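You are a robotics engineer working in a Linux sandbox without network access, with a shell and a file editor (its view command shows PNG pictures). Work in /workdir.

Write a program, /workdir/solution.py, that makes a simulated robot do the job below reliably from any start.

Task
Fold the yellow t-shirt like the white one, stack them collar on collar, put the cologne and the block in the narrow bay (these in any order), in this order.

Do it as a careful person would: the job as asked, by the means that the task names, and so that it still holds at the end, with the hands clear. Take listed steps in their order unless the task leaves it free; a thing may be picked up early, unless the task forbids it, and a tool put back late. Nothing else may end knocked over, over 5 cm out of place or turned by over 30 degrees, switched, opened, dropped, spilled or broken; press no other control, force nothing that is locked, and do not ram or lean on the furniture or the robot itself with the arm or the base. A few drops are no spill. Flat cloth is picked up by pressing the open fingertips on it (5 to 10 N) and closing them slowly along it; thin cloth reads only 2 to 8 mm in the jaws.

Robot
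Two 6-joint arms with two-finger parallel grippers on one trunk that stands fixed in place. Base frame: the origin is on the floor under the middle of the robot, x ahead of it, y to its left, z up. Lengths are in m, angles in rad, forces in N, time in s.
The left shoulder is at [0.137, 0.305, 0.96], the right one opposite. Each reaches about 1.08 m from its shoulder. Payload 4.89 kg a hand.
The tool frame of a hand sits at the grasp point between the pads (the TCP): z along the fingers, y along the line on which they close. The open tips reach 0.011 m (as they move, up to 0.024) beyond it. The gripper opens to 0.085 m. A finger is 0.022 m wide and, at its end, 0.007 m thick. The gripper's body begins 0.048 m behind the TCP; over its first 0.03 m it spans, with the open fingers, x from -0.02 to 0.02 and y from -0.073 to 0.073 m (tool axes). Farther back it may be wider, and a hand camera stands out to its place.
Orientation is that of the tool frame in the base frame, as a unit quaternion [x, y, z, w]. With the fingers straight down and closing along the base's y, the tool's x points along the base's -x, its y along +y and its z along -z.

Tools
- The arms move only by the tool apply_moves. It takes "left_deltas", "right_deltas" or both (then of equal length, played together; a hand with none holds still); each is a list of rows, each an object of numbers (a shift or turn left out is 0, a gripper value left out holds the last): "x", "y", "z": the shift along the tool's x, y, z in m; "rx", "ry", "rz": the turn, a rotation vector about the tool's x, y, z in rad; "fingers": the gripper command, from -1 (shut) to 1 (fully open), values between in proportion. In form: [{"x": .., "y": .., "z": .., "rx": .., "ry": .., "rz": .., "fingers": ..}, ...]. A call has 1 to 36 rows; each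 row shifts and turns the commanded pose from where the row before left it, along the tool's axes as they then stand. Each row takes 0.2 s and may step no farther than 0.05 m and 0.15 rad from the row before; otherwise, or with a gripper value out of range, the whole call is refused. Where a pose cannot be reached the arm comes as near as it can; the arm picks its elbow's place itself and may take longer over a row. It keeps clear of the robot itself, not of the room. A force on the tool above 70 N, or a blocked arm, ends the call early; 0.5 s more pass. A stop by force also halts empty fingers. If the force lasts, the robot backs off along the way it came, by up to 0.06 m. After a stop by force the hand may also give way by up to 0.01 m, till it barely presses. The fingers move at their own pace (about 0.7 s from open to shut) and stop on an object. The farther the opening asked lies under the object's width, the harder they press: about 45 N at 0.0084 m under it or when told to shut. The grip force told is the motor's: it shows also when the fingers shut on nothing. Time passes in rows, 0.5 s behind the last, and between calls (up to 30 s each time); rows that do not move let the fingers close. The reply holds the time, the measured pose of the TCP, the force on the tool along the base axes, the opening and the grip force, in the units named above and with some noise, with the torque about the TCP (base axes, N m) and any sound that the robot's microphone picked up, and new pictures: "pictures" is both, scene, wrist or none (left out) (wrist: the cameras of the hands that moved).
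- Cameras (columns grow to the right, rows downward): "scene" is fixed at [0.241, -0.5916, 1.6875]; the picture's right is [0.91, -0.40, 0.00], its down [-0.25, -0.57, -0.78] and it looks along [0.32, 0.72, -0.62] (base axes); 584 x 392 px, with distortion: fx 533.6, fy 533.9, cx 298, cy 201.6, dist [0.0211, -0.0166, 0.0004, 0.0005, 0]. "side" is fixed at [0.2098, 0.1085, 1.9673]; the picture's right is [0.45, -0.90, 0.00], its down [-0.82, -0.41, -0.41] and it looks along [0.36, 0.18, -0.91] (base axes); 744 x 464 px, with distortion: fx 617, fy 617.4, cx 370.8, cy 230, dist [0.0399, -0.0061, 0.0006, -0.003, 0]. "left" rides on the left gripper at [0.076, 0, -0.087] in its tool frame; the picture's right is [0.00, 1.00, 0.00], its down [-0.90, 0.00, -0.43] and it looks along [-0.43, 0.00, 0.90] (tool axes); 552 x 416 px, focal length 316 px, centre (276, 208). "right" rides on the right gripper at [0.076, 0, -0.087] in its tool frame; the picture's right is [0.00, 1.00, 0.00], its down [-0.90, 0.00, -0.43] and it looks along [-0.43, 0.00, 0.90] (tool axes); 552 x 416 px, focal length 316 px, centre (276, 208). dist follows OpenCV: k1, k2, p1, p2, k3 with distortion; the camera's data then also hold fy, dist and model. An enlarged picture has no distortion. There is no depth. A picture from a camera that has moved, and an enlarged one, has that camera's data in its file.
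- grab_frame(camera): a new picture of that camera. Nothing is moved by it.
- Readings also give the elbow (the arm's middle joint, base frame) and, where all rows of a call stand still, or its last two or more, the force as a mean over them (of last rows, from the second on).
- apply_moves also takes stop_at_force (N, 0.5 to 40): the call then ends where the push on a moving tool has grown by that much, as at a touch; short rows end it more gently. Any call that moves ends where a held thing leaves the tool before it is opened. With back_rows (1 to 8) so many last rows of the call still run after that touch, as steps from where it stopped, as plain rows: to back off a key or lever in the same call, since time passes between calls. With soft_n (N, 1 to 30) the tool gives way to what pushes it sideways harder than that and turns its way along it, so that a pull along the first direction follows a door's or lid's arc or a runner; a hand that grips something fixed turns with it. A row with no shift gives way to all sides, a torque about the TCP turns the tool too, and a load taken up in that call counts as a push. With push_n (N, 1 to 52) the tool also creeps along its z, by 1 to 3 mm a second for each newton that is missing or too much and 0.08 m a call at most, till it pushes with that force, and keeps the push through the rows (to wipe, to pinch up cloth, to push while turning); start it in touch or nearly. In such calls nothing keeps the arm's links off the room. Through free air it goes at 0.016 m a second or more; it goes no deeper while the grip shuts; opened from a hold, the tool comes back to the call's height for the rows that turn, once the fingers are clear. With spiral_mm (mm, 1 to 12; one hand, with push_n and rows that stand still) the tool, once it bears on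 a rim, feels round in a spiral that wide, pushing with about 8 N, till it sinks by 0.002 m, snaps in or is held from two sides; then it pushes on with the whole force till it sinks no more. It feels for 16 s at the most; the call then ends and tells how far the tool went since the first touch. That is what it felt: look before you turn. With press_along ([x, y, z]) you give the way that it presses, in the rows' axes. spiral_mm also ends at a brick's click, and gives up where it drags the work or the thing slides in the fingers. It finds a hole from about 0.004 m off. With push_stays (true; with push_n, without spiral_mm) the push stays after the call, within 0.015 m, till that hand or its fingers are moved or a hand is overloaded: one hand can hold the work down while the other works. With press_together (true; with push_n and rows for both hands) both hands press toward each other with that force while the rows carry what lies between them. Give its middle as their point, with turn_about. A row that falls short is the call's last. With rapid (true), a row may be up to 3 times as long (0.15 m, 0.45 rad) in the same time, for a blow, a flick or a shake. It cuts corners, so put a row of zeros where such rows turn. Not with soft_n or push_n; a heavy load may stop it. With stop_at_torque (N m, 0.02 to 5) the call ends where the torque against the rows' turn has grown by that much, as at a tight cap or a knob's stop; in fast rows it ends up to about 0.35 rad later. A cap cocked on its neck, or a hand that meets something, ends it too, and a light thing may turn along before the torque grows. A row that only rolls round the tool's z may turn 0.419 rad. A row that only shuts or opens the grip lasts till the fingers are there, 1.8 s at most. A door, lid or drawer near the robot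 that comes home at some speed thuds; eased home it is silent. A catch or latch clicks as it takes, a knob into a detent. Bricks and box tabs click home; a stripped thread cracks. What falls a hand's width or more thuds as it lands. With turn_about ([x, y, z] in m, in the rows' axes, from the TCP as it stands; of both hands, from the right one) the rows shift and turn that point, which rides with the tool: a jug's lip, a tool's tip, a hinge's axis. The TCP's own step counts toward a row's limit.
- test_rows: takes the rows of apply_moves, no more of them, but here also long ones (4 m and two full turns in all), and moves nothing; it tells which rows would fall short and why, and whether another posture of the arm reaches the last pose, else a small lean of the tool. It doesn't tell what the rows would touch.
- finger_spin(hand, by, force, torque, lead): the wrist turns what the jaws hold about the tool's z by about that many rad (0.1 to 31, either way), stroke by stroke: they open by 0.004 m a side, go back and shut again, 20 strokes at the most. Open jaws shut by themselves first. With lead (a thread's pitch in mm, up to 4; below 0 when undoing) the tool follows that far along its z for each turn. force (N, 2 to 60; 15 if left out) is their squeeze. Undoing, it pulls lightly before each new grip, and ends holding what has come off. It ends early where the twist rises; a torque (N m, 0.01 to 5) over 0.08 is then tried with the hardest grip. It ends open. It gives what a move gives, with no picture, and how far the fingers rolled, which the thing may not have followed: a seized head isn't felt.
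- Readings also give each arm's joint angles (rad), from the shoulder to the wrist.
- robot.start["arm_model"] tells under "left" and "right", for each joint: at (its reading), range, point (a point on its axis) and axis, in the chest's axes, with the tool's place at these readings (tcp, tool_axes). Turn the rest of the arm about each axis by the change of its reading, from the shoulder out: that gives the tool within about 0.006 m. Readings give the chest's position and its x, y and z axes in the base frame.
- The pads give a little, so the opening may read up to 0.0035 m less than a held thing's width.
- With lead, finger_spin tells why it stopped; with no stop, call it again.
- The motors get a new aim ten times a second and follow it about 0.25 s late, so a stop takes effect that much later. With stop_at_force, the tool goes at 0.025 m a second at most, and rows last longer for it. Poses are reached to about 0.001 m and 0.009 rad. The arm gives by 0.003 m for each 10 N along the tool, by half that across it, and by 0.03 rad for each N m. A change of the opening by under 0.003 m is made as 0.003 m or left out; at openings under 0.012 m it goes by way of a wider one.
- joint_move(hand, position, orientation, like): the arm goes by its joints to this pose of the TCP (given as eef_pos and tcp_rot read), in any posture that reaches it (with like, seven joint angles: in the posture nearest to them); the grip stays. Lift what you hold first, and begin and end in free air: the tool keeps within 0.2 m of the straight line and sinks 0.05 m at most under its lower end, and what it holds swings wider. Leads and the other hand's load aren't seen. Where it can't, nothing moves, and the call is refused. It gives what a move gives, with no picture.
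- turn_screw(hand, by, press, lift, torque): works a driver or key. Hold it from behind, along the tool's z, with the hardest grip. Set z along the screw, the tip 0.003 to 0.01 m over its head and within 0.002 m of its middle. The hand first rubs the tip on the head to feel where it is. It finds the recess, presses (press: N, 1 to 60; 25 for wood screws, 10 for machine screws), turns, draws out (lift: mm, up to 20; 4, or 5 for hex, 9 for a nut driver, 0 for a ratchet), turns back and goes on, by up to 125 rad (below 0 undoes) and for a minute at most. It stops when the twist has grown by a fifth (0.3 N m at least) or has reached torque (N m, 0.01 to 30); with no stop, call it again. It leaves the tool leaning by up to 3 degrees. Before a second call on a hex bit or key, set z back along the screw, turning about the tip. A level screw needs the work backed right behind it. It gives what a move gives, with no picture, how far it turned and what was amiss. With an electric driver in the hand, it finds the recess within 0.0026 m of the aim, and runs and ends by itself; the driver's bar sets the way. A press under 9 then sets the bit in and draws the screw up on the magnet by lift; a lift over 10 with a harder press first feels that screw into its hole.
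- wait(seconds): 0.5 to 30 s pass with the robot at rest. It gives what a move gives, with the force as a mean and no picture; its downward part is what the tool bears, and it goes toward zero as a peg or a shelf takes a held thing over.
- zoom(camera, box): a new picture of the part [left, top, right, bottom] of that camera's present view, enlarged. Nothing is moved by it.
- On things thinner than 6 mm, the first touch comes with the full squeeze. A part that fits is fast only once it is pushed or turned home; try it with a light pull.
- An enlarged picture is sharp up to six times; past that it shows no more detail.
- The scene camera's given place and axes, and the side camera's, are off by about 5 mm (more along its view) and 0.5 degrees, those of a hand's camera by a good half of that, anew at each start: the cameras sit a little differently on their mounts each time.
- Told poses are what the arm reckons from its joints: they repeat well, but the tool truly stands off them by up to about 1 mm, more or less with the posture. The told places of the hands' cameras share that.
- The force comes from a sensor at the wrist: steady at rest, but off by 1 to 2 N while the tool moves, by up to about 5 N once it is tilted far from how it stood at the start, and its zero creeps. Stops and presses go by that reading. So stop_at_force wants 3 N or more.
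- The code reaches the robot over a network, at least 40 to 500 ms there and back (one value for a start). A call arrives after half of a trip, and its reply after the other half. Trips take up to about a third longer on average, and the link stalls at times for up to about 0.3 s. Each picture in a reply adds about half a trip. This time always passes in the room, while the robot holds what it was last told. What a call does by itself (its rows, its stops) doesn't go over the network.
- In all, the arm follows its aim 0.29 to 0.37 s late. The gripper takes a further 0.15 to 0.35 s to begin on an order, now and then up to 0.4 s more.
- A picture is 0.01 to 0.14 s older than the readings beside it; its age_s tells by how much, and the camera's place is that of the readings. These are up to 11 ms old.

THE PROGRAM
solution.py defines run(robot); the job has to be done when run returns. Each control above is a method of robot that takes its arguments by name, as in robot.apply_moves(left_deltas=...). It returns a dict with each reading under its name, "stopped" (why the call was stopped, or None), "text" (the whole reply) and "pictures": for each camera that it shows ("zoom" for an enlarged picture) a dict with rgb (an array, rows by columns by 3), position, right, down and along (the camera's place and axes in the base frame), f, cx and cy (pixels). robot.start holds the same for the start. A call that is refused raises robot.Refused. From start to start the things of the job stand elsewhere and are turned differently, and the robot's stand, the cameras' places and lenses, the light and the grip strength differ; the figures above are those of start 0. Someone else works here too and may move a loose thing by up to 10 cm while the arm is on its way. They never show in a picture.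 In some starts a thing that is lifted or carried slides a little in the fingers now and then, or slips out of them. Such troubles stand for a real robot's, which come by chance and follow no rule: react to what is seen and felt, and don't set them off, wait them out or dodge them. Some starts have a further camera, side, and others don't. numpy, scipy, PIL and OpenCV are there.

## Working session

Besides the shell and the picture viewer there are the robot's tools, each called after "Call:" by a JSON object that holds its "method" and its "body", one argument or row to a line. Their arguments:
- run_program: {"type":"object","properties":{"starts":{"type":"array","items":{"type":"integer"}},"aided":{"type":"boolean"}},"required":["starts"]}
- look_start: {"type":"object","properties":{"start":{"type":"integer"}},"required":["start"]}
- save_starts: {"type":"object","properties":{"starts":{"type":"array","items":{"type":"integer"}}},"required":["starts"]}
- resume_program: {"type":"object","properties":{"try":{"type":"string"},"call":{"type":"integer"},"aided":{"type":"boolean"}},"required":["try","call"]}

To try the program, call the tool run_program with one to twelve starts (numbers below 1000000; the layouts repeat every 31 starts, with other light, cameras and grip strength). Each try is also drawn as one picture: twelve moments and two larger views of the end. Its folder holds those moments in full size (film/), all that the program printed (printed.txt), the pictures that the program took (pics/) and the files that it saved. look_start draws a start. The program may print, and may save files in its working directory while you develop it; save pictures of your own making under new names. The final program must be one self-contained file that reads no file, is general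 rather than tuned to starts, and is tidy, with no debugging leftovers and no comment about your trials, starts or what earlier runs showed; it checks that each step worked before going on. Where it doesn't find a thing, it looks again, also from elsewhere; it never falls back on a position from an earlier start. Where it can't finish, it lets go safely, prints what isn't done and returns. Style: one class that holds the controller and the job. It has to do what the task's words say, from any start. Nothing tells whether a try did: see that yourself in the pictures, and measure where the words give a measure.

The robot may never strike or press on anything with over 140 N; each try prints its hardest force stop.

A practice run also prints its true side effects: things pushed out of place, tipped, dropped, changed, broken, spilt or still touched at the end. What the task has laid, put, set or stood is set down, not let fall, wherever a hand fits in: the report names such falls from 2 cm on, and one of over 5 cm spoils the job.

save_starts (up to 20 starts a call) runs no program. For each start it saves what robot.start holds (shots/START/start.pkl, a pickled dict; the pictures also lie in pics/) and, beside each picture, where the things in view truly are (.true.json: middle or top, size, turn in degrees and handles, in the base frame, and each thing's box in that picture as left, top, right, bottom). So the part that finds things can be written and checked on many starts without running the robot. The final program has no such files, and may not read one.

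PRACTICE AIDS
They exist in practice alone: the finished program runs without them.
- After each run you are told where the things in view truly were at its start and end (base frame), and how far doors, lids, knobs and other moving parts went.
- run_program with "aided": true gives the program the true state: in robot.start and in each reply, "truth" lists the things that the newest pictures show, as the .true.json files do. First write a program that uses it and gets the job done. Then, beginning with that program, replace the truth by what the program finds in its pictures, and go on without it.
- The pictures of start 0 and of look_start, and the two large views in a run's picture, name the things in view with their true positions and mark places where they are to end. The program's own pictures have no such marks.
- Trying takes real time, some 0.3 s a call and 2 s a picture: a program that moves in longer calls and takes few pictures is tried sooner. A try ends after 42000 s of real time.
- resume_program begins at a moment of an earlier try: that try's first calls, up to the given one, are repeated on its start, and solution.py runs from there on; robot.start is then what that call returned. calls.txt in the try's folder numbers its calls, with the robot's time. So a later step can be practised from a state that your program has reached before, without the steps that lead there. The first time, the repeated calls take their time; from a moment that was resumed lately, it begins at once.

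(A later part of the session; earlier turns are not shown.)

Call:
{"method": "run_program", "body": {
  "starts": [1024,1025,1026,1027,1028,1029,1030,1031,1032,1033,1034,1035],
  "aided": false
}}

```text
start 1024: the program ran to its end; ended at 465 s after 189 calls; force stops 0; side effects: none; picture: runs/032_start1024/film.png
truly, at the start (base frame, m): yellow t-shirt middle [0.727, 0.442, 0.766], its own corners (two of the hem, then the upper outer ends) [[0.744, 0.45, 0.741], [0.68, 0.468, 0.741], [0.639, 0.478, 0.745], [0.826, 0.436, 0.741]], the middle of its top edge [0.647, 0.525, 0.741], 24% lying open; cologne middle [0.762, 0.131, 0.785], turned -74.0 degrees; narrow bay top [0.327, 0.565, 0.744], turned 47.0 degrees; block middle [0.852, 0.305, 0.76], turned 10.0 degrees; teal gift tray middle [0.423, 0.667, 0.757], turned -43.0 degrees; folded white t-shirt middle [0.448, 0.695, 0.754], turned -43.0 degrees
truly, at the end (base frame, m): yellow t-shirt middle [0.433, 0.683, 0.778], its own corners (two of the hem, then the upper outer ends) [[0.449, 0.751, 0.773], [0.512, 0.722, 0.766], [0.42, 0.724, 0.766], [0.447, 0.698, 0.783]], the middle of its top edge [0.505, 0.768, 0.772], 28% lying open; cologne middle [0.361, 0.525, 0.789], turned -14.0 degrees; narrow bay top [0.326, 0.563, 0.744], turned 47.0 degrees; block middle [0.288, 0.597, 0.764], turned 47.0 degrees; toy car middle [0.544, -0.559, 0.831], turned -126.0 degrees; box lid middle [0.389, -0.714, 0.897], turned -135.0 degrees; ball of jute twine middle [0.7, -0.403, 0.837], turned -117.0 degrees; gift box middle [0.389, -0.714, 0.848], turned -135.0 degrees; teal gift tray middle [0.421, 0.665, 0.757], turned -43.0 degrees; folded white t-shirt middle [0.447,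 0.692, 0.754], turned -43.0 degrees
  19.2 s: the table is 0.740 m high
  25.5 s: moving the cologne aside
  65.4 s: moving the block aside
  97.0 s: hanging the shirt by its corners
 124.6 s: the shirt hangs 0.38 m wide
 143.8 s: hanging the shirt by its shoulders
 167.7 s: the shirt hangs 0.23 m wide
 185.2 s: the shirt is flat; its worst fault (top) is 1.1 times the allowance
 185.2 s: hanging the shirt by its hem
 210.4 s: the shirt hangs 0.26 m wide
 229.2 s: the shirt is flat; its worst fault (collar) is 0.7 times the allowance
 229.2 s: hanging the shirt by its middle
 250.2 s: the shirt hangs 0.29 m wide
 265.2 s: the shirt is halved; its worst fault (top) is 0.8 times the allowance
 273.7 s: sliding the tray
 293.1 s: the shirt is halved; its worst fault (top) is 0.7 times the allowance
 296.7 s: folding the sides under and laying the shirt on the white one
 374.8 s: the shirt is folded; its worst fault (collar) is 0.7 times the allowance
 376.5 s: sliding the tray
 399.9 s: putting the cologne into the bay
 434.2 s: putting the block into the bay
 465.4 s: the job is done

start 1025: the program ran to its end; ended at 1544 s after 521 calls; force stops 0; side effects: none; picture: runs/032_start1025/film.png
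truly, at the start (base frame, m): yellow t-shirt middle [0.8, -0.295, 0.766], its own corners (two of the hem, then the upper outer ends) [[0.816, -0.284, 0.741], [0.749, -0.28, 0.741], [0.707, -0.278, 0.745], [0.898, -0.281, 0.741]], the middle of its top edge [0.704, -0.231, 0.741], 24% lying open; cologne middle [0.903, -0.535, 0.785], turned -105.0 degrees; narrow bay top [0.58, -0.099, 0.744], turned 64.0 degrees; block middle [1.014, -0.369, 0.76], turned 32.0 degrees; folded white t-shirt middle [0.659, 0.06, 0.754], turned -26.0 degrees; teal gift tray middle [0.642, 0.026, 0.757], turned -26.0 degrees
truly, at the end (base frame, m): yellow t-shirt middle [0.655, 0.046, 0.778], its own corners (two of the hem, then the upper outer ends) [[0.669, 0.128, 0.766], [0.695, 0.12, 0.774], [0.615, 0.091, 0.766], [0.687, 0.063, 0.777]], the middle of its top edge [0.708, 0.148, 0.767], 27% lying open; cologne middle [0.531, -0.076, 0.789], turned -25.0 degrees; narrow bay top [0.58, -0.1, 0.744], turned 64.0 degrees; block middle [0.622, -0.118, 0.764], turned 64.0 degrees
0.20 m wide
 446.9 s: hanging the shirt by its shoulders
 468.3 s: the shirt hangs 0.20 m wide
 487.3 s: hanging the shirt by its corners
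 512.8 s: the shirt hangs 0.13 m wide
 527.5 s: hanging the shirt by its corners
 550.7 s: the shirt hangs 0.43 m wide
 569.0 s: hanging the shirt by its corners
 602.1 s: the shirt hangs 0.47 m wide
 620.9 s: drawing the shirt out by one corner
 650.2 s: hanging the shirt by its corners
 678.1 s: the shirt hangs 0.36 m wide
 700.0 s: hanging the shirt by its corners
 725.7 s: the hold on the shirt was lost
 736.4 s: hanging the shirt by its corners
 766.4 s: the shirt hangs 0.47 m wide
 787.4 s: drawing the shirt out by one corner
 813.8 s: hanging the shirt by its corners
 842.8 s: the shirt hangs 0.33 m wide
 860.0 s: the shirt is flat; its worst fault (sides) is 3.5 times the allowance
 860.0 s: hanging the shirt by its shoulders
 889.4 s: the shirt hangs 0.22 m wide
 907.6 s: the shirt is flat; its worst fault (top) is 2.0 times the allowance
 907.6 s: hanging the shirt by its middle
 934.9 s: the shirt hangs 0.28 m wide
 950.0 s: the shirt is halved; its worst fault (collar) is 0.7 times the allowance
 957.0 s: folding the sides under and laying the shirt on the white one
 970.5 s: pinching again, since the lower half seems to have been missed
 979.1 s: pinching again, since the lower half seems to have been missed
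1052.2 s: the shirt is folded; its worst fault (chest) is 1.3 times the allowance
1052.2 s: drawing the shirt out by one corner
1087.5 s: hanging the shirt by its corners
1114.8 s: the shirt hangs 0.33 m wide
1134.4 s: hanging the shirt by its corners
1168.0 s: the shirt hangs 0.32 m wide
1186.7 s: hanging the shirt by its shoulders
1212.0 s: the shirt hangs 0.29 m wide
1230.1 s: hanging the shirt by its corners
1255.7 s: the shirt hangs 0.27 m wide
1274.7 s: the shirt is flat; its worst fault (collar) is 3.1 times the allowance
1274.7 s: hanging the shirt by its hem
1303.8 s: the shirt hangs 0.25 m wide
1322.3 s: the shirt is flat; its worst fault (collar) is 0.7 times the allowance
1322.3 s: hanging the shirt by its middle
1349.8 s: the shirt hangs 0.29 m wide
1365.2 s: the shirt is halved; its worst fault (collar) is 0.7 times the allowance
1373.1 s: folding the sides under and laying the shirt on the white one
1451.5 s: the shirt is folded; its worst fault (collar) is 0.7 times the allowance
1465.0 s: putting the cologne into the bay
1509.5 s: putting the block into the bay
1544.3 s: the job is done

start 1026: the program ran to its end; ended at 901 s after 309 calls; force stops 0; side effects: none; picture: runs/032_start1026/film.png
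truly, at the start (base frame, m): yellow t-shirt middle [0.656, 0.36, 0.766], its own corners (two of the hem, then the upper outer ends) [[0.675, 0.364, 0.741], [0.615, 0.394, 0.741], [0.577, 0.413, 0.745], [0.751, 0.334, 0.741]], the middle of its top edge [0.594, 0.457, 0.741], 24% lying open; cologne middle [0.712, 0.202, 0.785], turned 88.0 degrees; narrow bay top [0.32, 0.626, 0.744], turned 39.0 degrees; block middle [0.859, 0.076, 0.76], turned 57.0 degrees; toy car middle [0.58, -0.594, 0.831], turned -126.0 degrees; ball of jute twine middle [0.735, -0.438, 0.837], turned -117.0 degrees; box lid middle [0.424, -0.75, 0.897], turned -135.0 degrees; gift box middle [0.424, -0.75, 0.848], turned -135.0 degrees; folded white t-shirt middle [0.458, 0.737, 0.754], turned -51.0 degrees; teal gift tray middle [0.429, 0.713, 0.757], turned -51.0 degrees
truly, at the end (base frame, m): yellow t-shirt middle [0.447, 0.735, 0.777], its own corners (two of the hem, then the upper outer ends) [[0.485, 0.79, 0.769], [0.504, 0.78, 0.766], [0.452, 0.793, 0.766], [0.462, 0.754, 0.778]], the middle of its top edge [0.531, 0.812, 0.766], 28% lying open; cologne middle [0.285, 0.664, 0.789], turned -52.0 degrees; narrow bay top [0.319, 0.625, 0.744], turned 39.0 degrees; block middle [0.347, 0.586, 0.764], turned -61.0 degrees; toy car middle [0.58, -0.594, 0.831], turned -126.0 degrees; box lid middle [0.424, -0.75, 0.897], turned -135.0 degrees; ball of jute twine middle [0.735, -0.438, 0.837], turned -117.0 degrees; gift box middle [0.424, -0.75, 0.848], turned -135.0 degrees; teal gift tray middle [0.428, 0.713, 0.757], turned -51.0 degrees; folded white t-shirt middle [0.454, 0.738, 0.754], turned -50.0 degrees
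  19.3 s: the table is 0.740 m high
  26.9 s: moving the block aside
  67.3 s: moving the cologne aside
 105.8 s: hanging the shirt by its corners
 131.3 s: the shirt hangs 0.38 m wide
 151.7 s: the shirt is flat; its worst fault (sides) is 13.8 times the allowance
 151.7 s: hanging the shirt by its shoulders
 179.4 s: the shirt hangs 0.25 m wide
 198.8 s: hanging the shirt by its shoulders
 225.8 s: the shirt hangs 0.25 m wide
 245.5 s: the shirt is flat; its worst fault (chest) is 1.3 times the allowance
 245.5 s: hanging the shirt by its hem
 272.5 s: the shirt hangs 0.25 m wide
 293.7 s: the shirt is flat; its worst fault (collar) is 1.4 times the allowance
 293.7 s: hanging the shirt by its shoulders
 321.1 s: the shirt hangs 0.25 m wide
 340.8 s: the shirt is flat; its worst fault (top) is 0.9 times the allowance
 340.8 s: hanging the shirt by its middle
 367.1 s: the shirt hangs 0.29 m wide
 382.9 s: the shirt is halved; its worst fault (chest) is 1.4 times the allowance
 382.9 s: hanging the shirt by its corners
 414.0 s: the shirt hangs 0.34 m wide
 437.3 s: hanging the shirt by its hem
 463.1 s: the shirt hangs 0.24 m wide
 482.1 s: hanging the shirt by its shoulders
 508.5 s: the shirt hangs 0.28 m wide
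 529.2 s: the shirt is flat; its worst fault (chest) is 6.6 times the allowance
 529.2 s: hanging the shirt by its hem
 555.0 s: the shirt hangs 0.24 m wide
 576.2 s: the shirt is flat; its worst fault (sides) is 1.4 times the allowance
 576.2 s: hanging the shirt by its shoulders
 602.5 s: the shirt hangs 0.29 m wide
 621.9 s: the shirt is flat; its worst fault (collar) is 0.7 times the allowance
 621.9 s: hanging the shirt by its middle
 648.3 s: the shirt hangs 0.29 m wide
 664.2 s: the shirt is halved; its worst fault (collar) is 0.7 times the allowance
 674.0 s: sliding the tray
 697.0 s: the shirt is halved; its worst fault (collar) is 0.7 times the allowance
 701.6 s: folding the sides under and laying the shirt on the white one
 789.3 s: the shirt is folded; its worst fault (collar) is 0.7 times the allowance
 791.5 s: sliding the tray
 816.8 s: putting the cologne into the bay
 856.7 s: putting the block into the bay
 900.5 s: the job is done

start 1027: the program ran to its end; ended at 417 s after 153 calls; force stops 0; side effects: none; picture: runs/032_start1027/film.png
truly, at the start (base frame, m): yellow t-shirt middle [0.735, -0.361, 0.766], its own corners (two of the hem, then the upper outer ends) [[0.753, -0.366, 0.741], [0.713, -0.312, 0.741], [0.688, -0.279, 0.745], [0.808, -0.427, 0.741]], the middle of its top edge [0.722, -0.247, 0.741], 24% lying open; cologne middle [0.953, -0.48, 0.785], turned 9.0 degrees; narrow bay top [0.639, 0.096, 0.744], turned -4.0 degrees; block middle [0.678, -0.736, 0.76], turned -150.0 degrees
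truly, at the end (base frame, m): yellow t-shirt middle [0.804, 0.089, 0.776], its own corners (two of the hem, then the upper outer ends) [[0.89, 0.111, 0.767], [0.902, 0.064, 0.766], [0.833, 0.122, 0.782], [0.824, 0.06, 0.766]], the middle of its top edge [0.908, 0.086, 0.771], 28% lying open; cologne middle [0.638, 0.146, 0.789], turned 19.0 degrees; narrow bay top [0.639, 0.096, 0.744], turned -4.0 degrees; block middle [0.634, 0.046, 0.764], turned -94.0 degrees
  25.4 s: the table is 0.740 m high
  33.2 s: moving the cologne aside
  69.5 s: hanging the shirt by its corners
  93.1 s: the shirt hangs 0.37 m wide
 112.4 s: the shirt is flat; its worst fault (sides) is 13.7 times the allowance
 112.4 s: hanging the shirt by its shoulders
 139.2 s: the shirt hangs 0.22 m wide
 160.1 s: the shirt is flat; its worst fault (top) is 1.0 times the allowance
 160.1 s: hanging the shirt by its middle
 190.1 s: the shirt hangs 0.30 m wide
 209.4 s: the shirt is halved; its worst fault (collar) is 0.7 times the allowance
 217.8 s: folding the sides under and laying the shirt on the white one
 301.6 s: the shirt is folded; its worst fault (collar) is 0.6 times the allowance
 315.7 s: putting the cologne into the bay
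 372.6 s: putting the block into the bay
 417.3 s: the job is done

start 1028: the program ran to its end; ended at 989 s after 384 calls; force stops 0; side effects: none; picture: runs/032_start1028/film.png
truly, at the start (base frame, m): yellow t-shirt middle [0.716, 0.385, 0.766], its own corners (two of the hem, then the upper outer ends) [[0.735, 0.386, 0.741], [0.681, 0.426, 0.741], [0.647, 0.451, 0.745], [0.805, 0.343, 0.741]], the middle of its top edge [0.671, 0.491, 0.741], 24% lying open; cologne middle [0.727, 0.227, 0.785], turned 76.0 degrees; narrow bay top [0.447, 0.635, 0.744], turned 59.0 degrees; block middle [0.84, 0.237, 0.76], turned 114.0 degrees; teal gift tray middle [0.518, 0.756, 0.757], turned -31.0 degrees; folded white t-shirt middle [0.537, 0.789, 0.754], turned -31.0 degrees
truly, at the end (base frame, m): yellow t-shirt middle [0.546, 0.772, 0.777], its own corners (two of the hem, then the upper outer ends) [[0.589, 0.848, 0.766], [0.633, 0.832, 0.77], [0.527, 0.805, 0.766], [0.574, 0.778, 0.77]], the middle of its top edge [0.621, 0.863, 0.769], 28% lying open; cologne middle [0.404, 0.663, 0.789], turned 136.0 degrees; narrow bay top [0.448, 0.639, 0.744], turned 59.0 degrees; block middle [0.491, 0.616, 0.764], turned 59.0 degrees; toy car middle [0.615, -0.559, 0.831], turned -126.0 degrees; box lid middle [0.459, -0.714, 0.897], turned -135.0 degrees; gift box middle [0.459, -0.714, 0.848], turned -135.0 degrees; ball of jute twine middle [0.771, -0.403, 0.837], turned -117.0 degrees
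  18.5 s: the table is 0.741 m high
  28.9 s: moving the block aside
  65.9 s: moving the cologne aside
 104.9 s: hanging the shirt by its corners
 127.8 s: the shirt hangs 0.37 m wide
 146.2 s: the shirt is flat; its worst fault (sides) is 13.9 times the allowance
 146.2 s: hanging the shirt by its shoulders
 175.8 s: the shirt hangs 0.27 m wide
 193.8 s: the shirt is flat; its worst fault (collar) is 0.9 times the allowance
 193.8 s: hanging the shirt by its middle
 217.9 s: the shirt hangs 0.29 m wide
 232.6 s: the shirt is halved; its worst fault (top) is 1.0 times the allowance
 240.2 s: sliding the tray
 260.7 s: the shirt is halved; its worst fault (top) is 1.0 times the allowance
 263.9 s: folding the sides under and laying the shirt on the white one
 341.0 s: the shirt is folded; its worst fault (chest) is 2.0 times the allowance
 341.0 s: drawing the shirt out by one corner
 375.7 s: sliding the tray
 398.3 s: pulling the shirt within reach of both hands
 420.4 s: hanging the shirt by its corners
 441.1 s: the shirt hangs 0.31 m wide
 459.6 s: hanging the shirt by its corners
 485.1 s: the shirt hangs 0.30 m wide
 508.3 s: hanging the shirt by its corners
 529.9 s: the shirt hangs 0.46 m wide
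 553.8 s: pulling the shirt within reach of both hands
 576.3 s: drawing the shirt out by one corner
 609.7 s: hanging the shirt by its corners
 640.1 s: the shirt hangs 0.46 m wide
 661.4 s: hanging the shirt by its shoulders
 681.5 s: the shirt hangs 0.31 m wide
 700.6 s: the shirt is flat; its worst fault (chest) is 6.7 times the allowance
 700.6 s: hanging the shirt by its hem
 725.5 s: the shirt hangs 0.27 m wide
 743.6 s: the shirt is flat; its worst fault (chest) is 0.9 times the allowance
 743.6 s: hanging the shirt by its middle
 768.6 s: the shirt hangs 0.29 m wide
 786.6 s: the shirt is halved; its worst fault (collar) is 0.9 times the allowance
 794.0 s: sliding the tray
 815.4 s: the shirt is halved; its worst fault (collar) is 0.9 times the allowance
 819.6 s: folding the sides under and laying the shirt on the white one
 899.2 s: the shirt is folded; its worst fault (collar) is 0.7 times the allowance
 900.9 s: sliding the tray
 924.0 s: putting the cologne into the bay
 957.9 s: putting the block into the bay
 989.4 s: the job is done

start 1029: the program ran to its end; ended at 504 s after 178 calls; force stops 0; side effects: none; picture: runs/032_start1029/film.png
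truly, at the start (base frame, m): yellow t-shirt middle [0.803, -0.299, 0.766], its own corners (two of the hem, then the upper outer ends) [[0.818, -0.31, 0.741], [0.8, -0.246, 0.741], [0.788, -0.206, 0.745], [0.848, -0.387, 0.741]], the middle of its top edge [0.831, -0.188, 0.741], 24% lying open; cologne middle [0.855, -0.52, 0.785], turned -45.0 degrees; narrow bay top [0.653, 0.126, 0.744], turned -1.0 degrees; block middle [0.898, -0.608, 0.76], turned -113.0 degrees
truly, at the end (base frame, m): yellow t-shirt middle [0.82, 0.128, 0.777], its own corners (two of the hem, then the upper outer ends) [[0.923, 0.162, 0.767], [0.913, 0.121, 0.766], [0.858, 0.14, 0.784], [0.844, 0.098, 0.766]], the middle of its top edge [0.923, 0.129, 0.778], 27% lying open; cologne middle [0.653, 0.175, 0.789], turned -27.0 degrees; narrow bay top [0.653, 0.126, 0.744], turned -1.0 degrees; block middle [0.658, 0.077, 0.764], turned -91.0 degrees
  25.5 s: the table is 0.740 m high
  42.6 s: moving the block aside
  77.2 s: moving the cologne aside
 104.0 s: hanging the shirt by its corners
 127.6 s: the shirt hangs 0.38 m wide
 147.3 s: the shirt is flat; its worst fault (sides) is 14.1 times the allowance
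 147.3 s: hanging the shirt by its shoulders
 181.4 s: the shirt hangs 0.23 m wide
 201.5 s: hanging the shirt by its shoulders
 225.2 s: the shirt hangs 0.24 m wide
 244.5 s: the shirt is flat; its worst fault (top) is 1.0 times the allowance
 244.5 s: hanging the shirt by its middle
 270.8 s: the shirt hangs 0.30 m wide
 289.6 s: the shirt is halved; its worst fault (collar) is 0.7 times the allowance
 297.5 s: folding the sides under and laying the shirt on the white one
 383.4 s: the shirt is folded; its worst fault (inset) is 0.8 times the allowance
 400.2 s: putting the cologne into the bay
 457.8 s: putting the block into the bay
 503.6 s: the job is done

start 1030: the program ran to its end; ended at 534 s after 205 calls; force stops 0; side effects: none; picture: runs/032_start1030/film.png
truly, at the start (base frame, m): yellow t-shirt middle [0.812, 0.408, 0.766], its own corners (two of the hem, then the upper outer ends) [[0.831, 0.409, 0.741], [0.777, 0.448, 0.741], [0.743, 0.473, 0.745], [0.902, 0.366, 0.741]], the middle of its top edge [0.767, 0.514, 0.741], 24% lying open; cologne middle [0.958, 0.132, 0.785], turned -160.0 degrees; narrow bay top [0.362, 0.603, 0.744], turned 43.0 degrees; block middle [0.849, 0.252, 0.76], turned 152.0 degrees; toy car middle [0.615, -0.559, 0.831], turned -126.0 degrees; box lid middle [0.459, -0.714, 0.897], turned -135.0 degrees; gift box middle [0.459, -0.714, 0.848], turned -135.0 degrees; ball of jute twine middle [0.771, -0.403, 0.837], turned -117.0 degrees; teal gift tray middle [0.464, 0.699, 0.757], turned -47.0 degrees; folded white t-shirt middle [0.491, 0.725, 0.754], turned -47.0 degrees
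truly, at the end (base frame, m): yellow t-shirt middle [0.483, 0.725, 0.778], its own corners (two of the hem, then the upper outer ends) [[0.536, 0.782, 0.773], [0.56, 0.76, 0.77], [0.473, 0.764, 0.774], [0.542, 0.728, 0.771]], the middle of its top edge [0.558, 0.799, 0.768], 26% lying open; cologne middle [0.393, 0.571, 0.789], turned -119.0 degrees; narrow bay top [0.36, 0.607, 0.744], turned 42.0 degrees; block middle [0.328, 0.646, 0.764], turned -138.0 degrees; toy car middle [0.615, -0.559, 0.831], turned -126.0 degrees; box lid middle [0.459, -0.714, 0.897], turned -135.0 degrees; gift box middle [0.459, -0.714, 0.848], turned -135.0 degrees; ball of jute twine middle [0.771, -0.403, 0.837], turned -117.0 degrees; teal gift tray middle [0.463, 0.701, 0.757], turned -48.0 degrees; folded white t-shirt middle [0.491, 0.727, 0.754], turned -47.0 degrees
  18.2 s: the table is 0.741 m high
  25.2 s: moving the cologne aside
  65.5 s: moving the block aside
 104.7 s: hanging the shirt by its corners
 128.8 s: the shirt hangs 0.35 m wide
 148.6 s: pulling the shirt within reach of both hands
 173.1 s: hanging the shirt by its shoulders
 197.6 s: the shirt hangs 0.24 m wide
 215.3 s: the shirt is flat; its worst fault (chest) is 3.1 times the allowance
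 215.3 s: hanging the shirt by its shoulders
 241.9 s: the shirt hangs 0.26 m wide
 260.1 s: the shirt is flat; its worst fault (top) is 0.8 times the allowance
 260.1 s: hanging the shirt by its middle
 285.1 s: the shirt hangs 0.29 m wide
 304.6 s: the shirt is halved; its worst fault (collar) is 0.7 times the allowance
 312.8 s: sliding the tray
 341.8 s: the shirt is halved; its worst fault (collar) is 0.7 times the allowance
 345.8 s: folding the sides under and laying the shirt on the white one
 428.8 s: the shirt is folded; its worst fault (collar) is 0.8 times the allowance
 430.8 s: sliding the tray
 462.3 s: putting the cologne into the bay
 500.3 s: putting the block into the bay
 533.8 s: the job is done

start 1031: the program ran to its end; ended at 507 s after 194 calls; force stops 0; side effects: none; picture: runs/032_start1031/film.png
truly, at the start (base frame, m): yellow t-shirt middle [0.721, 0.463, 0.766], its own corners (two of the hem, then the upper outer ends) [[0.74, 0.467, 0.741], [0.68, 0.498, 0.741], [0.643, 0.517, 0.745], [0.816, 0.436, 0.741]], the middle of its top edge [0.66, 0.56, 0.741], 24% lying open; cologne middle [0.811, 0.172, 0.785], turned -75.0 degrees; narrow bay top [0.354, 0.591, 0.744], turned 54.0 degrees; block middle [0.906, 0.237, 0.76], turned -178.0 degrees; teal gift tray middle [0.437, 0.704, 0.757], turned -36.0 degrees; folded white t-shirt middle [0.459, 0.734, 0.754], turned -36.0 degrees
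truly, at the end (base frame, m): yellow t-shirt middle [0.459, 0.718, 0.779], its own corners (two of the hem, then the upper outer ends) [[0.488, 0.789, 0.766], [0.526, 0.781, 0.766], [0.447, 0.766, 0.78], [0.49, 0.71, 0.766]], the middle of its top edge [0.516, 0.801, 0.781], 25% lying open; cologne middle [0.312, 0.627, 0.789], turned -19.0 degrees; narrow bay top [0.354, 0.595, 0.744], turned 53.0 degrees; block middle [0.392, 0.568, 0.764], turned -128.0 degrees; toy car middle [0.544, -0.559, 0.831], turned -126.0 degrees; box lid middle [0.389, -0.714, 0.897], turned -135.0 degrees; ball of jute twine middle [0.7, -0.403, 0.837], turned -117.0 degrees; gift box middle [0.389, -0.714, 0.848], turned -135.0 degrees; teal gift tray middle [0.439, 0.706, 0.757], turned -37.0 degrees; folded white t-shirt middle [0.465, 0.726, 0.754], turned -42.0 degrees
  20.9 s: the table is 0.740 m high
  31.8 s: moving the cologne aside
  69.2 s: moving the block aside
 104.1 s: hanging the shirt by its corners
 127.2 s: the shirt hangs 0.36 m wide
 147.3 s: the shirt is flat; its worst fault (sides) is 13.5 times the allowance
 147.3 s: hanging the shirt by its shoulders
 177.4 s: the shirt hangs 0.26 m wide
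 197.9 s: the shirt is flat; its worst fault (collar) is 1.0 times the allowance
 197.9 s: hanging the shirt by its hem
 222.1 s: the shirt hangs 0.25 m wide
 240.7 s: the shirt is flat; its worst fault (collar) is 0.7 times the allowance
 240.7 s: hanging the shirt by its middle
 266.5 s: the shirt hangs 0.29 m wide
 281.5 s: the shirt is halved; its worst fault (collar) is 0.7 times the allowance
 289.9 s: sliding the tray
 319.6 s: the shirt is halved; its worst fault (collar) is 0.7 times the allowance
 323.7 s: folding the sides under and laying the shirt on the white one
 405.0 s: the shirt is folded; its worst fault (collar) is 0.9 times the allowance
 406.8 s: sliding the tray
 437.5 s: putting the cologne into the bay
 472.9 s: putting the block into the bay
 506.9 s: the job is done

start 1032: the program ran to its end; ended at 642 s after 232 calls; force stops 0; side effects: none; picture: runs/032_start1032/film.png
truly, at the start (base frame, m): yellow t-shirt middle [0.839, -0.382, 0.766], its own corners (two of the hem, then the upper outer ends) [[0.858, -0.378, 0.741], [0.798, -0.347, 0.741], [0.76, -0.329, 0.745], [0.934, -0.408, 0.741]], the middle of its top edge [0.777, -0.285, 0.741], 24% lying open; cologne middle [1.01, -0.535, 0.785], turned -94.0 degrees; narrow bay top [0.462, -0.187, 0.744], turned 52.0 degrees; block middle [0.901, -0.519, 0.76], turned -46.0 degrees; folded white t-shirt middle [0.57, -0.046, 0.754], turned -38.0 degrees; teal gift tray middle [0.547, -0.075, 0.757], turned -38.0 degrees
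truly, at the end (base frame, m): yellow t-shirt middle [0.573, -0.05, 0.777], its own corners (two of the hem, then the upper outer ends) [[0.622, 0.046, 0.766], [0.644, 0.022, 0.766], [0.539, -0.011, 0.769], [0.624, -0.049, 0.778]], the middle of its top edge [0.639, 0.037, 0.78], 26% lying open; cologne middle [0.424, -0.152, 0.789], turned -25.0 degrees; narrow bay top [0.462, -0.187, 0.744], turned 52.0 degrees; block middle [0.501, -0.213, 0.764], turned 52.0 degrees
  19.5 s: the table is 0.740 m high
  26.0 s: moving the cologne aside
  61.4 s: moving the block aside
 102.7 s: pulling the shirt within reach of both hands
 120.9 s: hanging the shirt by its corners
 145.3 s: the shirt hangs 0.35 m wide
 165.1 s: hanging the shirt by its corners
 191.5 s: the shirt hangs 0.34 m wide
 212.2 s: hanging the shirt by its shoulders
 238.4 s: the shirt hangs 0.21 m wide
 256.7 s: the shirt is flat; its worst fault (chest) is 4.9 times the allowance
 256.7 s: hanging the shirt by its hem
 282.0 s: the shirt hangs 0.25 m wide
 284.4 s: the hold on the shirt was lost
 296.5 s: pulling the shirt within reach of both hands
 315.6 s: hanging the shirt by its corners
 345.2 s: the shirt hangs 0.33 m wide
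 363.5 s: hanging the shirt by its hem
 388.7 s: the shirt hangs 0.25 m wide
 408.0 s: the shirt is flat; its worst fault (collar) is 0.7 times the allowance
 408.0 s: hanging the shirt by its middle
 438.7 s: the shirt hangs 0.29 m wide
 458.7 s: the shirt is halved; its worst fault (hem) is 0.7 times the allowance
 461.9 s: folding the sides under and laying the shirt on the white one
 551.0 s: the shirt is folded; its worst fault (inset) is 0.7 times the allowance
 560.0 s: putting the cologne into the bay
 606.3 s: putting the block into the bay
 641.7 s: the job is done

start 1033: the program ran to its end; ended at 532 s after 197 calls; force stops 0; side effects: none; picture: runs/032_start1033/film.png
truly, at the start (base frame, m): yellow t-shirt middle [0.81, 0.45, 0.766], its own corners (two of the hem, then the upper outer ends) [[0.828, 0.456, 0.741], [0.765, 0.478, 0.741], [0.725, 0.492, 0.745], [0.908, 0.436, 0.741]], the middle of its top edge [0.736, 0.537, 0.741], 24% lying open; cologne middle [0.864, 0.328, 0.785], turned -13.0 degrees; narrow bay top [0.501, 0.581, 0.744], turned 60.0 degrees; block middle [0.97, 0.199, 0.76], turned 83.0 degrees; teal gift tray middle [0.571, 0.702, 0.757], turned -30.0 degrees; folded white t-shirt middle [0.59, 0.735, 0.754], turned -30.0 degrees
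truly, at the end (base frame, m): yellow t-shirt middle [0.585, 0.724, 0.776], its own corners (two of the hem, then the upper outer ends) [[0.612, 0.819, 0.766], [0.634, 0.799, 0.766], [0.564, 0.77, 0.774], [0.638, 0.716, 0.766]], the middle of its top edge [0.631, 0.819, 0.773], 27% lying open; cologne middle [0.457, 0.602, 0.789], turned -53.0 degrees; narrow bay top [0.501, 0.579, 0.744], turned 59.0 degrees; block middle [0.56, 0.542, 0.764], turned 148.0 degrees; toy car middle [0.615, -0.559, 0.831], turned -126.0 degrees; box lid middle [0.459, -0.714, 0.897], turned -135.0 degrees; gift box middle [0.459, -0.714, 0.848], turned -135.0 degrees; ball of jute twine middle [0.771, -0.403, 0.837], turned -117.0 degrees; teal gift tray middle [0.574, 0.699, 0.757], turned -31.0 degrees
  21.5 s: the table is 0.740 m high
  33.6 s: moving the block aside
  69.1 s: moving the cologne aside
 107.3 s: pulling the shirt within reach of both hands
 126.6 s: hanging the shirt by its corners
 151.9 s: the shirt hangs 0.37 m wide
 172.8 s: hanging the shirt by its shoulders
 199.9 s: the shirt hangs 0.26 m wide
 220.2 s: the shirt is flat; its worst fault (top) is 1.0 times the allowance
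 220.2 s: hanging the shirt by its hem
 247.3 s: the shirt hangs 0.27 m wide
 268.2 s: the shirt is flat; its worst fault (collar) is 0.8 times the allowance
 268.2 s: hanging the shirt by its middle
 294.4 s: the shirt hangs 0.29 m wide
 310.0 s: the shirt is halved; its worst fault (collar) is 0.7 times the allowance
 319.1 s: sliding the tray
 341.6 s: the shirt is halved; its worst fault (collar) is 0.7 times the allowance
 345.9 s: folding the sides under and laying the shirt on the white one
 430.6 s: the shirt is folded; its worst fault (collar) is 0.7 times the allowance
 433.0 s: sliding the tray
 459.2 s: putting the cologne into the bay
 494.3 s: putting the block into the bay
 532.1 s: the job is done

start 1034: the program ran to its end; ended at 686 s after 235 calls; force stops 0; side effects: none; picture: runs/032_start1034/film.png
truly, at the start (base frame, m): yellow t-shirt middle [0.842, -0.241, 0.766], its own corners (two of the hem, then the upper outer ends) [[0.861, -0.239, 0.741], [0.806, -0.201, 0.741], [0.771, -0.178, 0.745], [0.933, -0.279, 0.741]], the middle of its top edge [0.793, -0.137, 0.741], 24% lying open; cologne middle [0.953, -0.435, 0.785], turned 93.0 degrees; narrow bay top [0.584, -0.085, 0.744], turned 55.0 degrees; block middle [1.069, -0.543, 0.76], turned -117.0 degrees; teal gift tray middle [0.664, 0.03, 0.757], turned -35.0 degrees; folded white t-shirt middle [0.685, 0.061, 0.754], turned -35.0 degrees
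truly, at the end (base frame, m): yellow t-shirt middle [0.68, 0.039, 0.777], its own corners (two of the hem, then the upper outer ends) [[0.726, 0.137, 0.769], [0.744, 0.092, 0.768], [0.662, 0.094, 0.766], [0.711, 0.043, 0.78]], the middle of its top edge [0.739, 0.127, 0.772], 26% lying open; cologne middle [0.533, -0.059, 0.789], turned 154.0 degrees; narrow bay top [0.581, -0.088, 0.744], turned 55.0 degrees; block middle [0.613, -0.118, 0.764], turned -125.0 degrees
  28.4 s: the table is 0.740 m high
  51.6 s: sliding the tray
  77.5 s: moving the block aside
 118.8 s: hanging the shirt by its corners
 149.0 s: the shirt hangs 0.38 m wide
 170.7 s: hanging the shirt by its shoulders
 196.4 s: the shirt hangs 0.35 m wide
 219.4 s: hanging the shirt by its hem
 240.7 s: the shirt hangs 0.22 m wide
 265.5 s: the shirt is flat; its worst fault (chest) is 2.0 times the allowance
 265.5 s: hanging the shirt by its shoulders
 292.6 s: the shirt hangs 0.36 m wide
 313.9 s: the shirt is flat; its worst fault (top) is 1.2 times the allowance
 313.9 s: hanging the shirt by its shoulders
 339.8 s: the shirt hangs 0.28 m wide
 359.5 s: the shirt is flat; its worst fault (chest) is 2.3 times the allowance
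 359.5 s: hanging the shirt by its hem
 385.1 s: the shirt hangs 0.26 m wide
 409.0 s: the shirt is flat; its worst fault (hem) is 0.7 times the allowance
 409.0 s: hanging the shirt by its middle
 439.1 s: the shirt hangs 0.29 m wide
 456.3 s: the shirt is halved; its worst fault (collar) is 0.7 times the allowance
 464.3 s: folding the sides under and laying the shirt on the white one
 552.5 s: the shirt is folded; its worst fault (collar) is 0.7 times the allowance
 554.7 s: sliding the tray
 596.1 s: putting the cologne into the bay
 644.4 s: putting the block into the bay
 686.1 s: the job is done

start 1035: the program ran to its end; ended at 447 s after 155 calls; force stops 0; side effects: none; picture: runs/032_start1035/film.png
truly, at the start (base frame, m): yellow t-shirt middle [0.754, -0.282, 0.766], its own corners (two of the hem, then the upper outer ends) [[0.768, -0.269, 0.741], [0.701, -0.272, 0.741], [0.659, -0.275, 0.745], [0.849, -0.257, 0.741]], the middle of its top edge [0.652, -0.229, 0.741], 24% lying open; cologne middle [0.812, -0.451, 0.785], turned -12.0 degrees; narrow bay top [0.48, -0.101, 0.744], turned 60.0 degrees; block middle [1.016, -0.529, 0.76], turned 67.0 degrees; folded white t-shirt middle [0.568, 0.054, 0.754], turned -30.0 degrees; teal gift tray middle [0.549, 0.021, 0.757], turned -30.0 degrees
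truly, at the end (base frame, m): yellow t-shirt middle [0.568, 0.048, 0.777], its own corners (two of the hem, then the upper outer ends) [[0.587, 0.143, 0.77], [0.611, 0.114, 0.766], [0.541, 0.105, 0.766], [0.594, 0.046, 0.774]], the middle of its top edge [0.614, 0.146, 0.77], 27% lying open; cologne middle [0.438, -0.073, 0.789], turned -81.0 degrees; narrow bay top [0.48, -0.101, 0.744], turned 60.0 degrees; block middle [0.542, -0.134, 0.764], turned 151.0 degrees
  20.8 s: the table is 0.740 m high
  28.1 s: moving the block aside
  63.8 s: moving the cologne aside
 107.4 s: hanging the shirt by its corners
 134.2 s: the shirt hangs 0.37 m wide
 157.8 s: the shirt is flat; its worst fault (sides) is 13.4 times the allowance
 157.8 s: hanging the shirt by its shoulders
 190.7 s: the shirt hangs 0.24 m wide
 211.3 s: the shirt is flat; its worst fault (collar) is 0.8 times the allowance
 211.3 s: hanging the shirt by its middle
 241.0 s: the shirt hangs 0.28 m wide
 257.5 s: the shirt is halved; its worst fault (hem) is 0.8 times the allowance
 265.8 s: folding the sides under and laying the shirt on the white one
 347.9 s: the shirt is folded; its worst fault (collar) is 0.6 times the allowance
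 354.7 s: putting the cologne into the bay
 402.9 s: putting the block into the bay
 446.7 s: the job is done
```

```bash
cd /workdir/dev && md5sum ../solution.py ../final_v3.py ../runs/032_start1024/solution.py && python3 t_fin.py 032 500 3 && python3 - <<'EOF'
import numpy as np
# start: yellow middle, neck, bay middle, bay turn, cologne, block (true, at the end)
T={1024:((.433,.683),(.505,.768),(.326,.563),47,(.361,.525),(.288,.597)),
1025:((.655,.046),(.708,.148),(.58,-.1),64,(.531,-.076),(.622,-.118)),
1026:((.447,.735),(.531,.812),(.319,.625),39,(.285,.664),(.347,.586)),
1027:((.804,.089),(.908,.086),(.639,.096),-4,(.638,.146),(.634,.046)),
1028:((.546,.772),(.621,.863),(.448,.639),59,(.404,.663),(.491,.616)),
1029:((.82,.128),(.923,.129),(.653,.126),-1,(.653,.175),(.658,.077)),
1030:((.483,.725),(.558,.799),(.36,.607),42,(.393,.571),(.328,.646)),
1031:((.459,.718),(.516,.801),(.354,.595),53,(.312,.627),(.392,.568)),
1032:((.573,-.05),(.639,.037),(.462,-.187),52,(.424,-.152),(.501,-.213)),
1033:((.585,.724),(.631,.819),(.501,.579),59,(.457,.602),(.56,.542)),
1034:((.68,.039),(.739,.127),(.581,-.088),55,(.533,-.059),(.613,-.118)),
1035:((.568,.048),(.614,.146),(.48,-.101),60,(.438,-.073),(.542,-.134))}
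for s,(y,n,b,a,c,k) in T.items():
    a=np.radians(a); R=np.array([[np.cos(a),np.sin(a)],[-np.sin(a),np.cos(a)]]); f=lambda p:np.round(1000*R@(np.array(p)-b))
    print(s,'yellow vs white',f(y)-[178,0],'collar off own middle',f(n)[1]-f(y)[1],'off tray axis',f(n)[1],'cologne',f(c),'block',f(k))
EOF
grep -c "hold on the shirt was lost" ../runs/032_*/printed.txt; grep -c "putting the\|standing the" ../runs/032_*/printed.txt; grep -il "warning\|traceback" ../runs/032_*/printed.txt
```

```text
3db864c14f045bc48c8978e8efa17ba7  ../solution.py
3db864c14f045bc48c8978e8efa17ba7  ../final_v3.py
3db864c14f045bc48c8978e8efa17ba7  ../runs/032_start1024/solution.py
1024 209_left.png eye [-0.036  0.001] edges mm [-2. -8. -2. 10.] size diff [-6. 11.] [0.227 0.188]
1025 564_left.png eye [-0.033  0.018] edges mm [-1.  4. -2. -2.] size diff [4. 1.] [0.228 0.19 ]
1026 340_left.png eye [-0.037  0.003] edges mm [-2.  1.  2.  9.] size diff [2. 7.] [0.23  0.189]
1027 165_left.png eye [-0.108  0.032] edges mm [ 2. -1. -2.  8.] size diff [-3. 10.] [0.227 0.187]
1028 418_left.png eye [-0.036 -0.001] edges mm [-13.  -3. -24. -13.] size diff [ 9. 12.] [0.226 0.188]
1029 196_left.png eye [-0.108  0.033] edges mm [ 2. -5.  0.  8.] size diff [-6.  8.] [0.224 0.185]
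1030 227_left.png eye [-0.036  0.003] edges mm [-2.  2.  4.  2.] size diff [ 5. -1.] [0.224 0.184]
1031 213_left.png eye [-0.033  0.001] edges mm [ -9.  -9. -11.  -7.] size diff [0. 3.] [0.225 0.186]
1032 258_right.png eye [-0.034  0.   ] edges mm [ 9.  6.  1. -8.] size diff [-3. -8.] [0.225 0.186]
1033 202_left.png eye [-0.034  0.002] edges mm [-0.  2.  6.  5.] size diff [ 3. -1.] [0.226 0.189]
1034 259_left.png eye [-0.035  0.021] edges mm [ -9. -10.  -9.  -4.] size diff [-0.  4.] [0.228 0.188]
1035 170_left.png eye [-0.033 -0.   ] edges mm [ 2.  1.  1. -5.] size diff [-0. -5.] [0.228 0.19 ]
1024 yellow vs white [-17.   4.] collar off own middle 5.0 off tray axis 9.0 cologne [ -4. -52.] block [-1. 51.]
1025 yellow vs white [-14.  -3.] collar off own middle -3.0 off tray axis -6.0 cologne [ 0. 55.] block [  2. -46.]
1026 yellow vs white [-9.  5.] collar off own middle 7.0 off tray axis 12.0 cologne [-2. 52.] block [ -3. -48.]
1027 yellow vs white [-13.   5.] collar off own middle 4.0 off tray axis 9.0 cologne [-4. 50.] block [ -1. -50.]
1028 yellow vs white [-14. -16.] collar off own middle -17.0 off tray axis -33.0 cologne [-2. 50.] block [  2. -49.]
1029 yellow vs white [-11.   5.] collar off own middle 3.0 off tray axis 8.0 cologne [-1. 49.] block [  6. -49.]
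1030 yellow vs white [-8.  5.] collar off own middle 5.0 off tray axis 10.0 cologne [  0. -49.] block [ 2. 50.]
1031 yellow vs white [-17. -10.] collar off own middle 5.0 off tray axis -5.0 cologne [ 0. 53.] block [  1. -47.]
1032 yellow vs white [-2. -3.] collar off own middle 1.0 off tray axis -2.0 cologne [ 4. 51.] block [  4. -47.]
1033 yellow vs white [-10.   3.] collar off own middle 9.0 off tray axis 12.0 cologne [-3. 50.] block [ -1. -70.]
1034 yellow vs white [-17.  -8.] collar off own middle 2.0 off tray axis -6.0 cologne [-4. 56.] block [ -6. -43.]
1035 yellow vs white [-5. -2.] collar off own middle 9.0 off tray axis 7.0 cologne [ 3. 50.] block [  2. -70.]
../runs/032_start1024/printed.txt:0
../runs/032_start1025/printed.txt:1
../runs/032_start1026/printed.txt:0
../runs/032_start1027/printed.txt:0
../runs/032_start1028/printed.txt:0
../runs/032_start1029/printed.txt:0
../runs/032_start1030/printed.txt:0
../runs/032_start1031/printed.txt:0
../runs/032_start1032/printed.txt:1
../runs/032_start1033/printed.txt:0
../runs/032_start1034/printed.txt:0
../runs/032_start1035/printed.txt:0
../runs/032_start1024/printed.txt:2
../runs/032_start1025/printed.txt:2
../runs/032_start1026/printed.txt:2
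../runs/032_start1027/printed.txt:2
../runs/032_start1028/printed.txt:2
../runs/032_start1029/printed.txt:2
../runs/032_start1030/printed.txt:2
../runs/032_start1031/printed.txt:2
../runs/032_start1032/printed.txt:2
../runs/032_start1033/printed.txt:2
../runs/032_start1034/printed.txt:2
../runs/032_start1035/printed.txt:2
```

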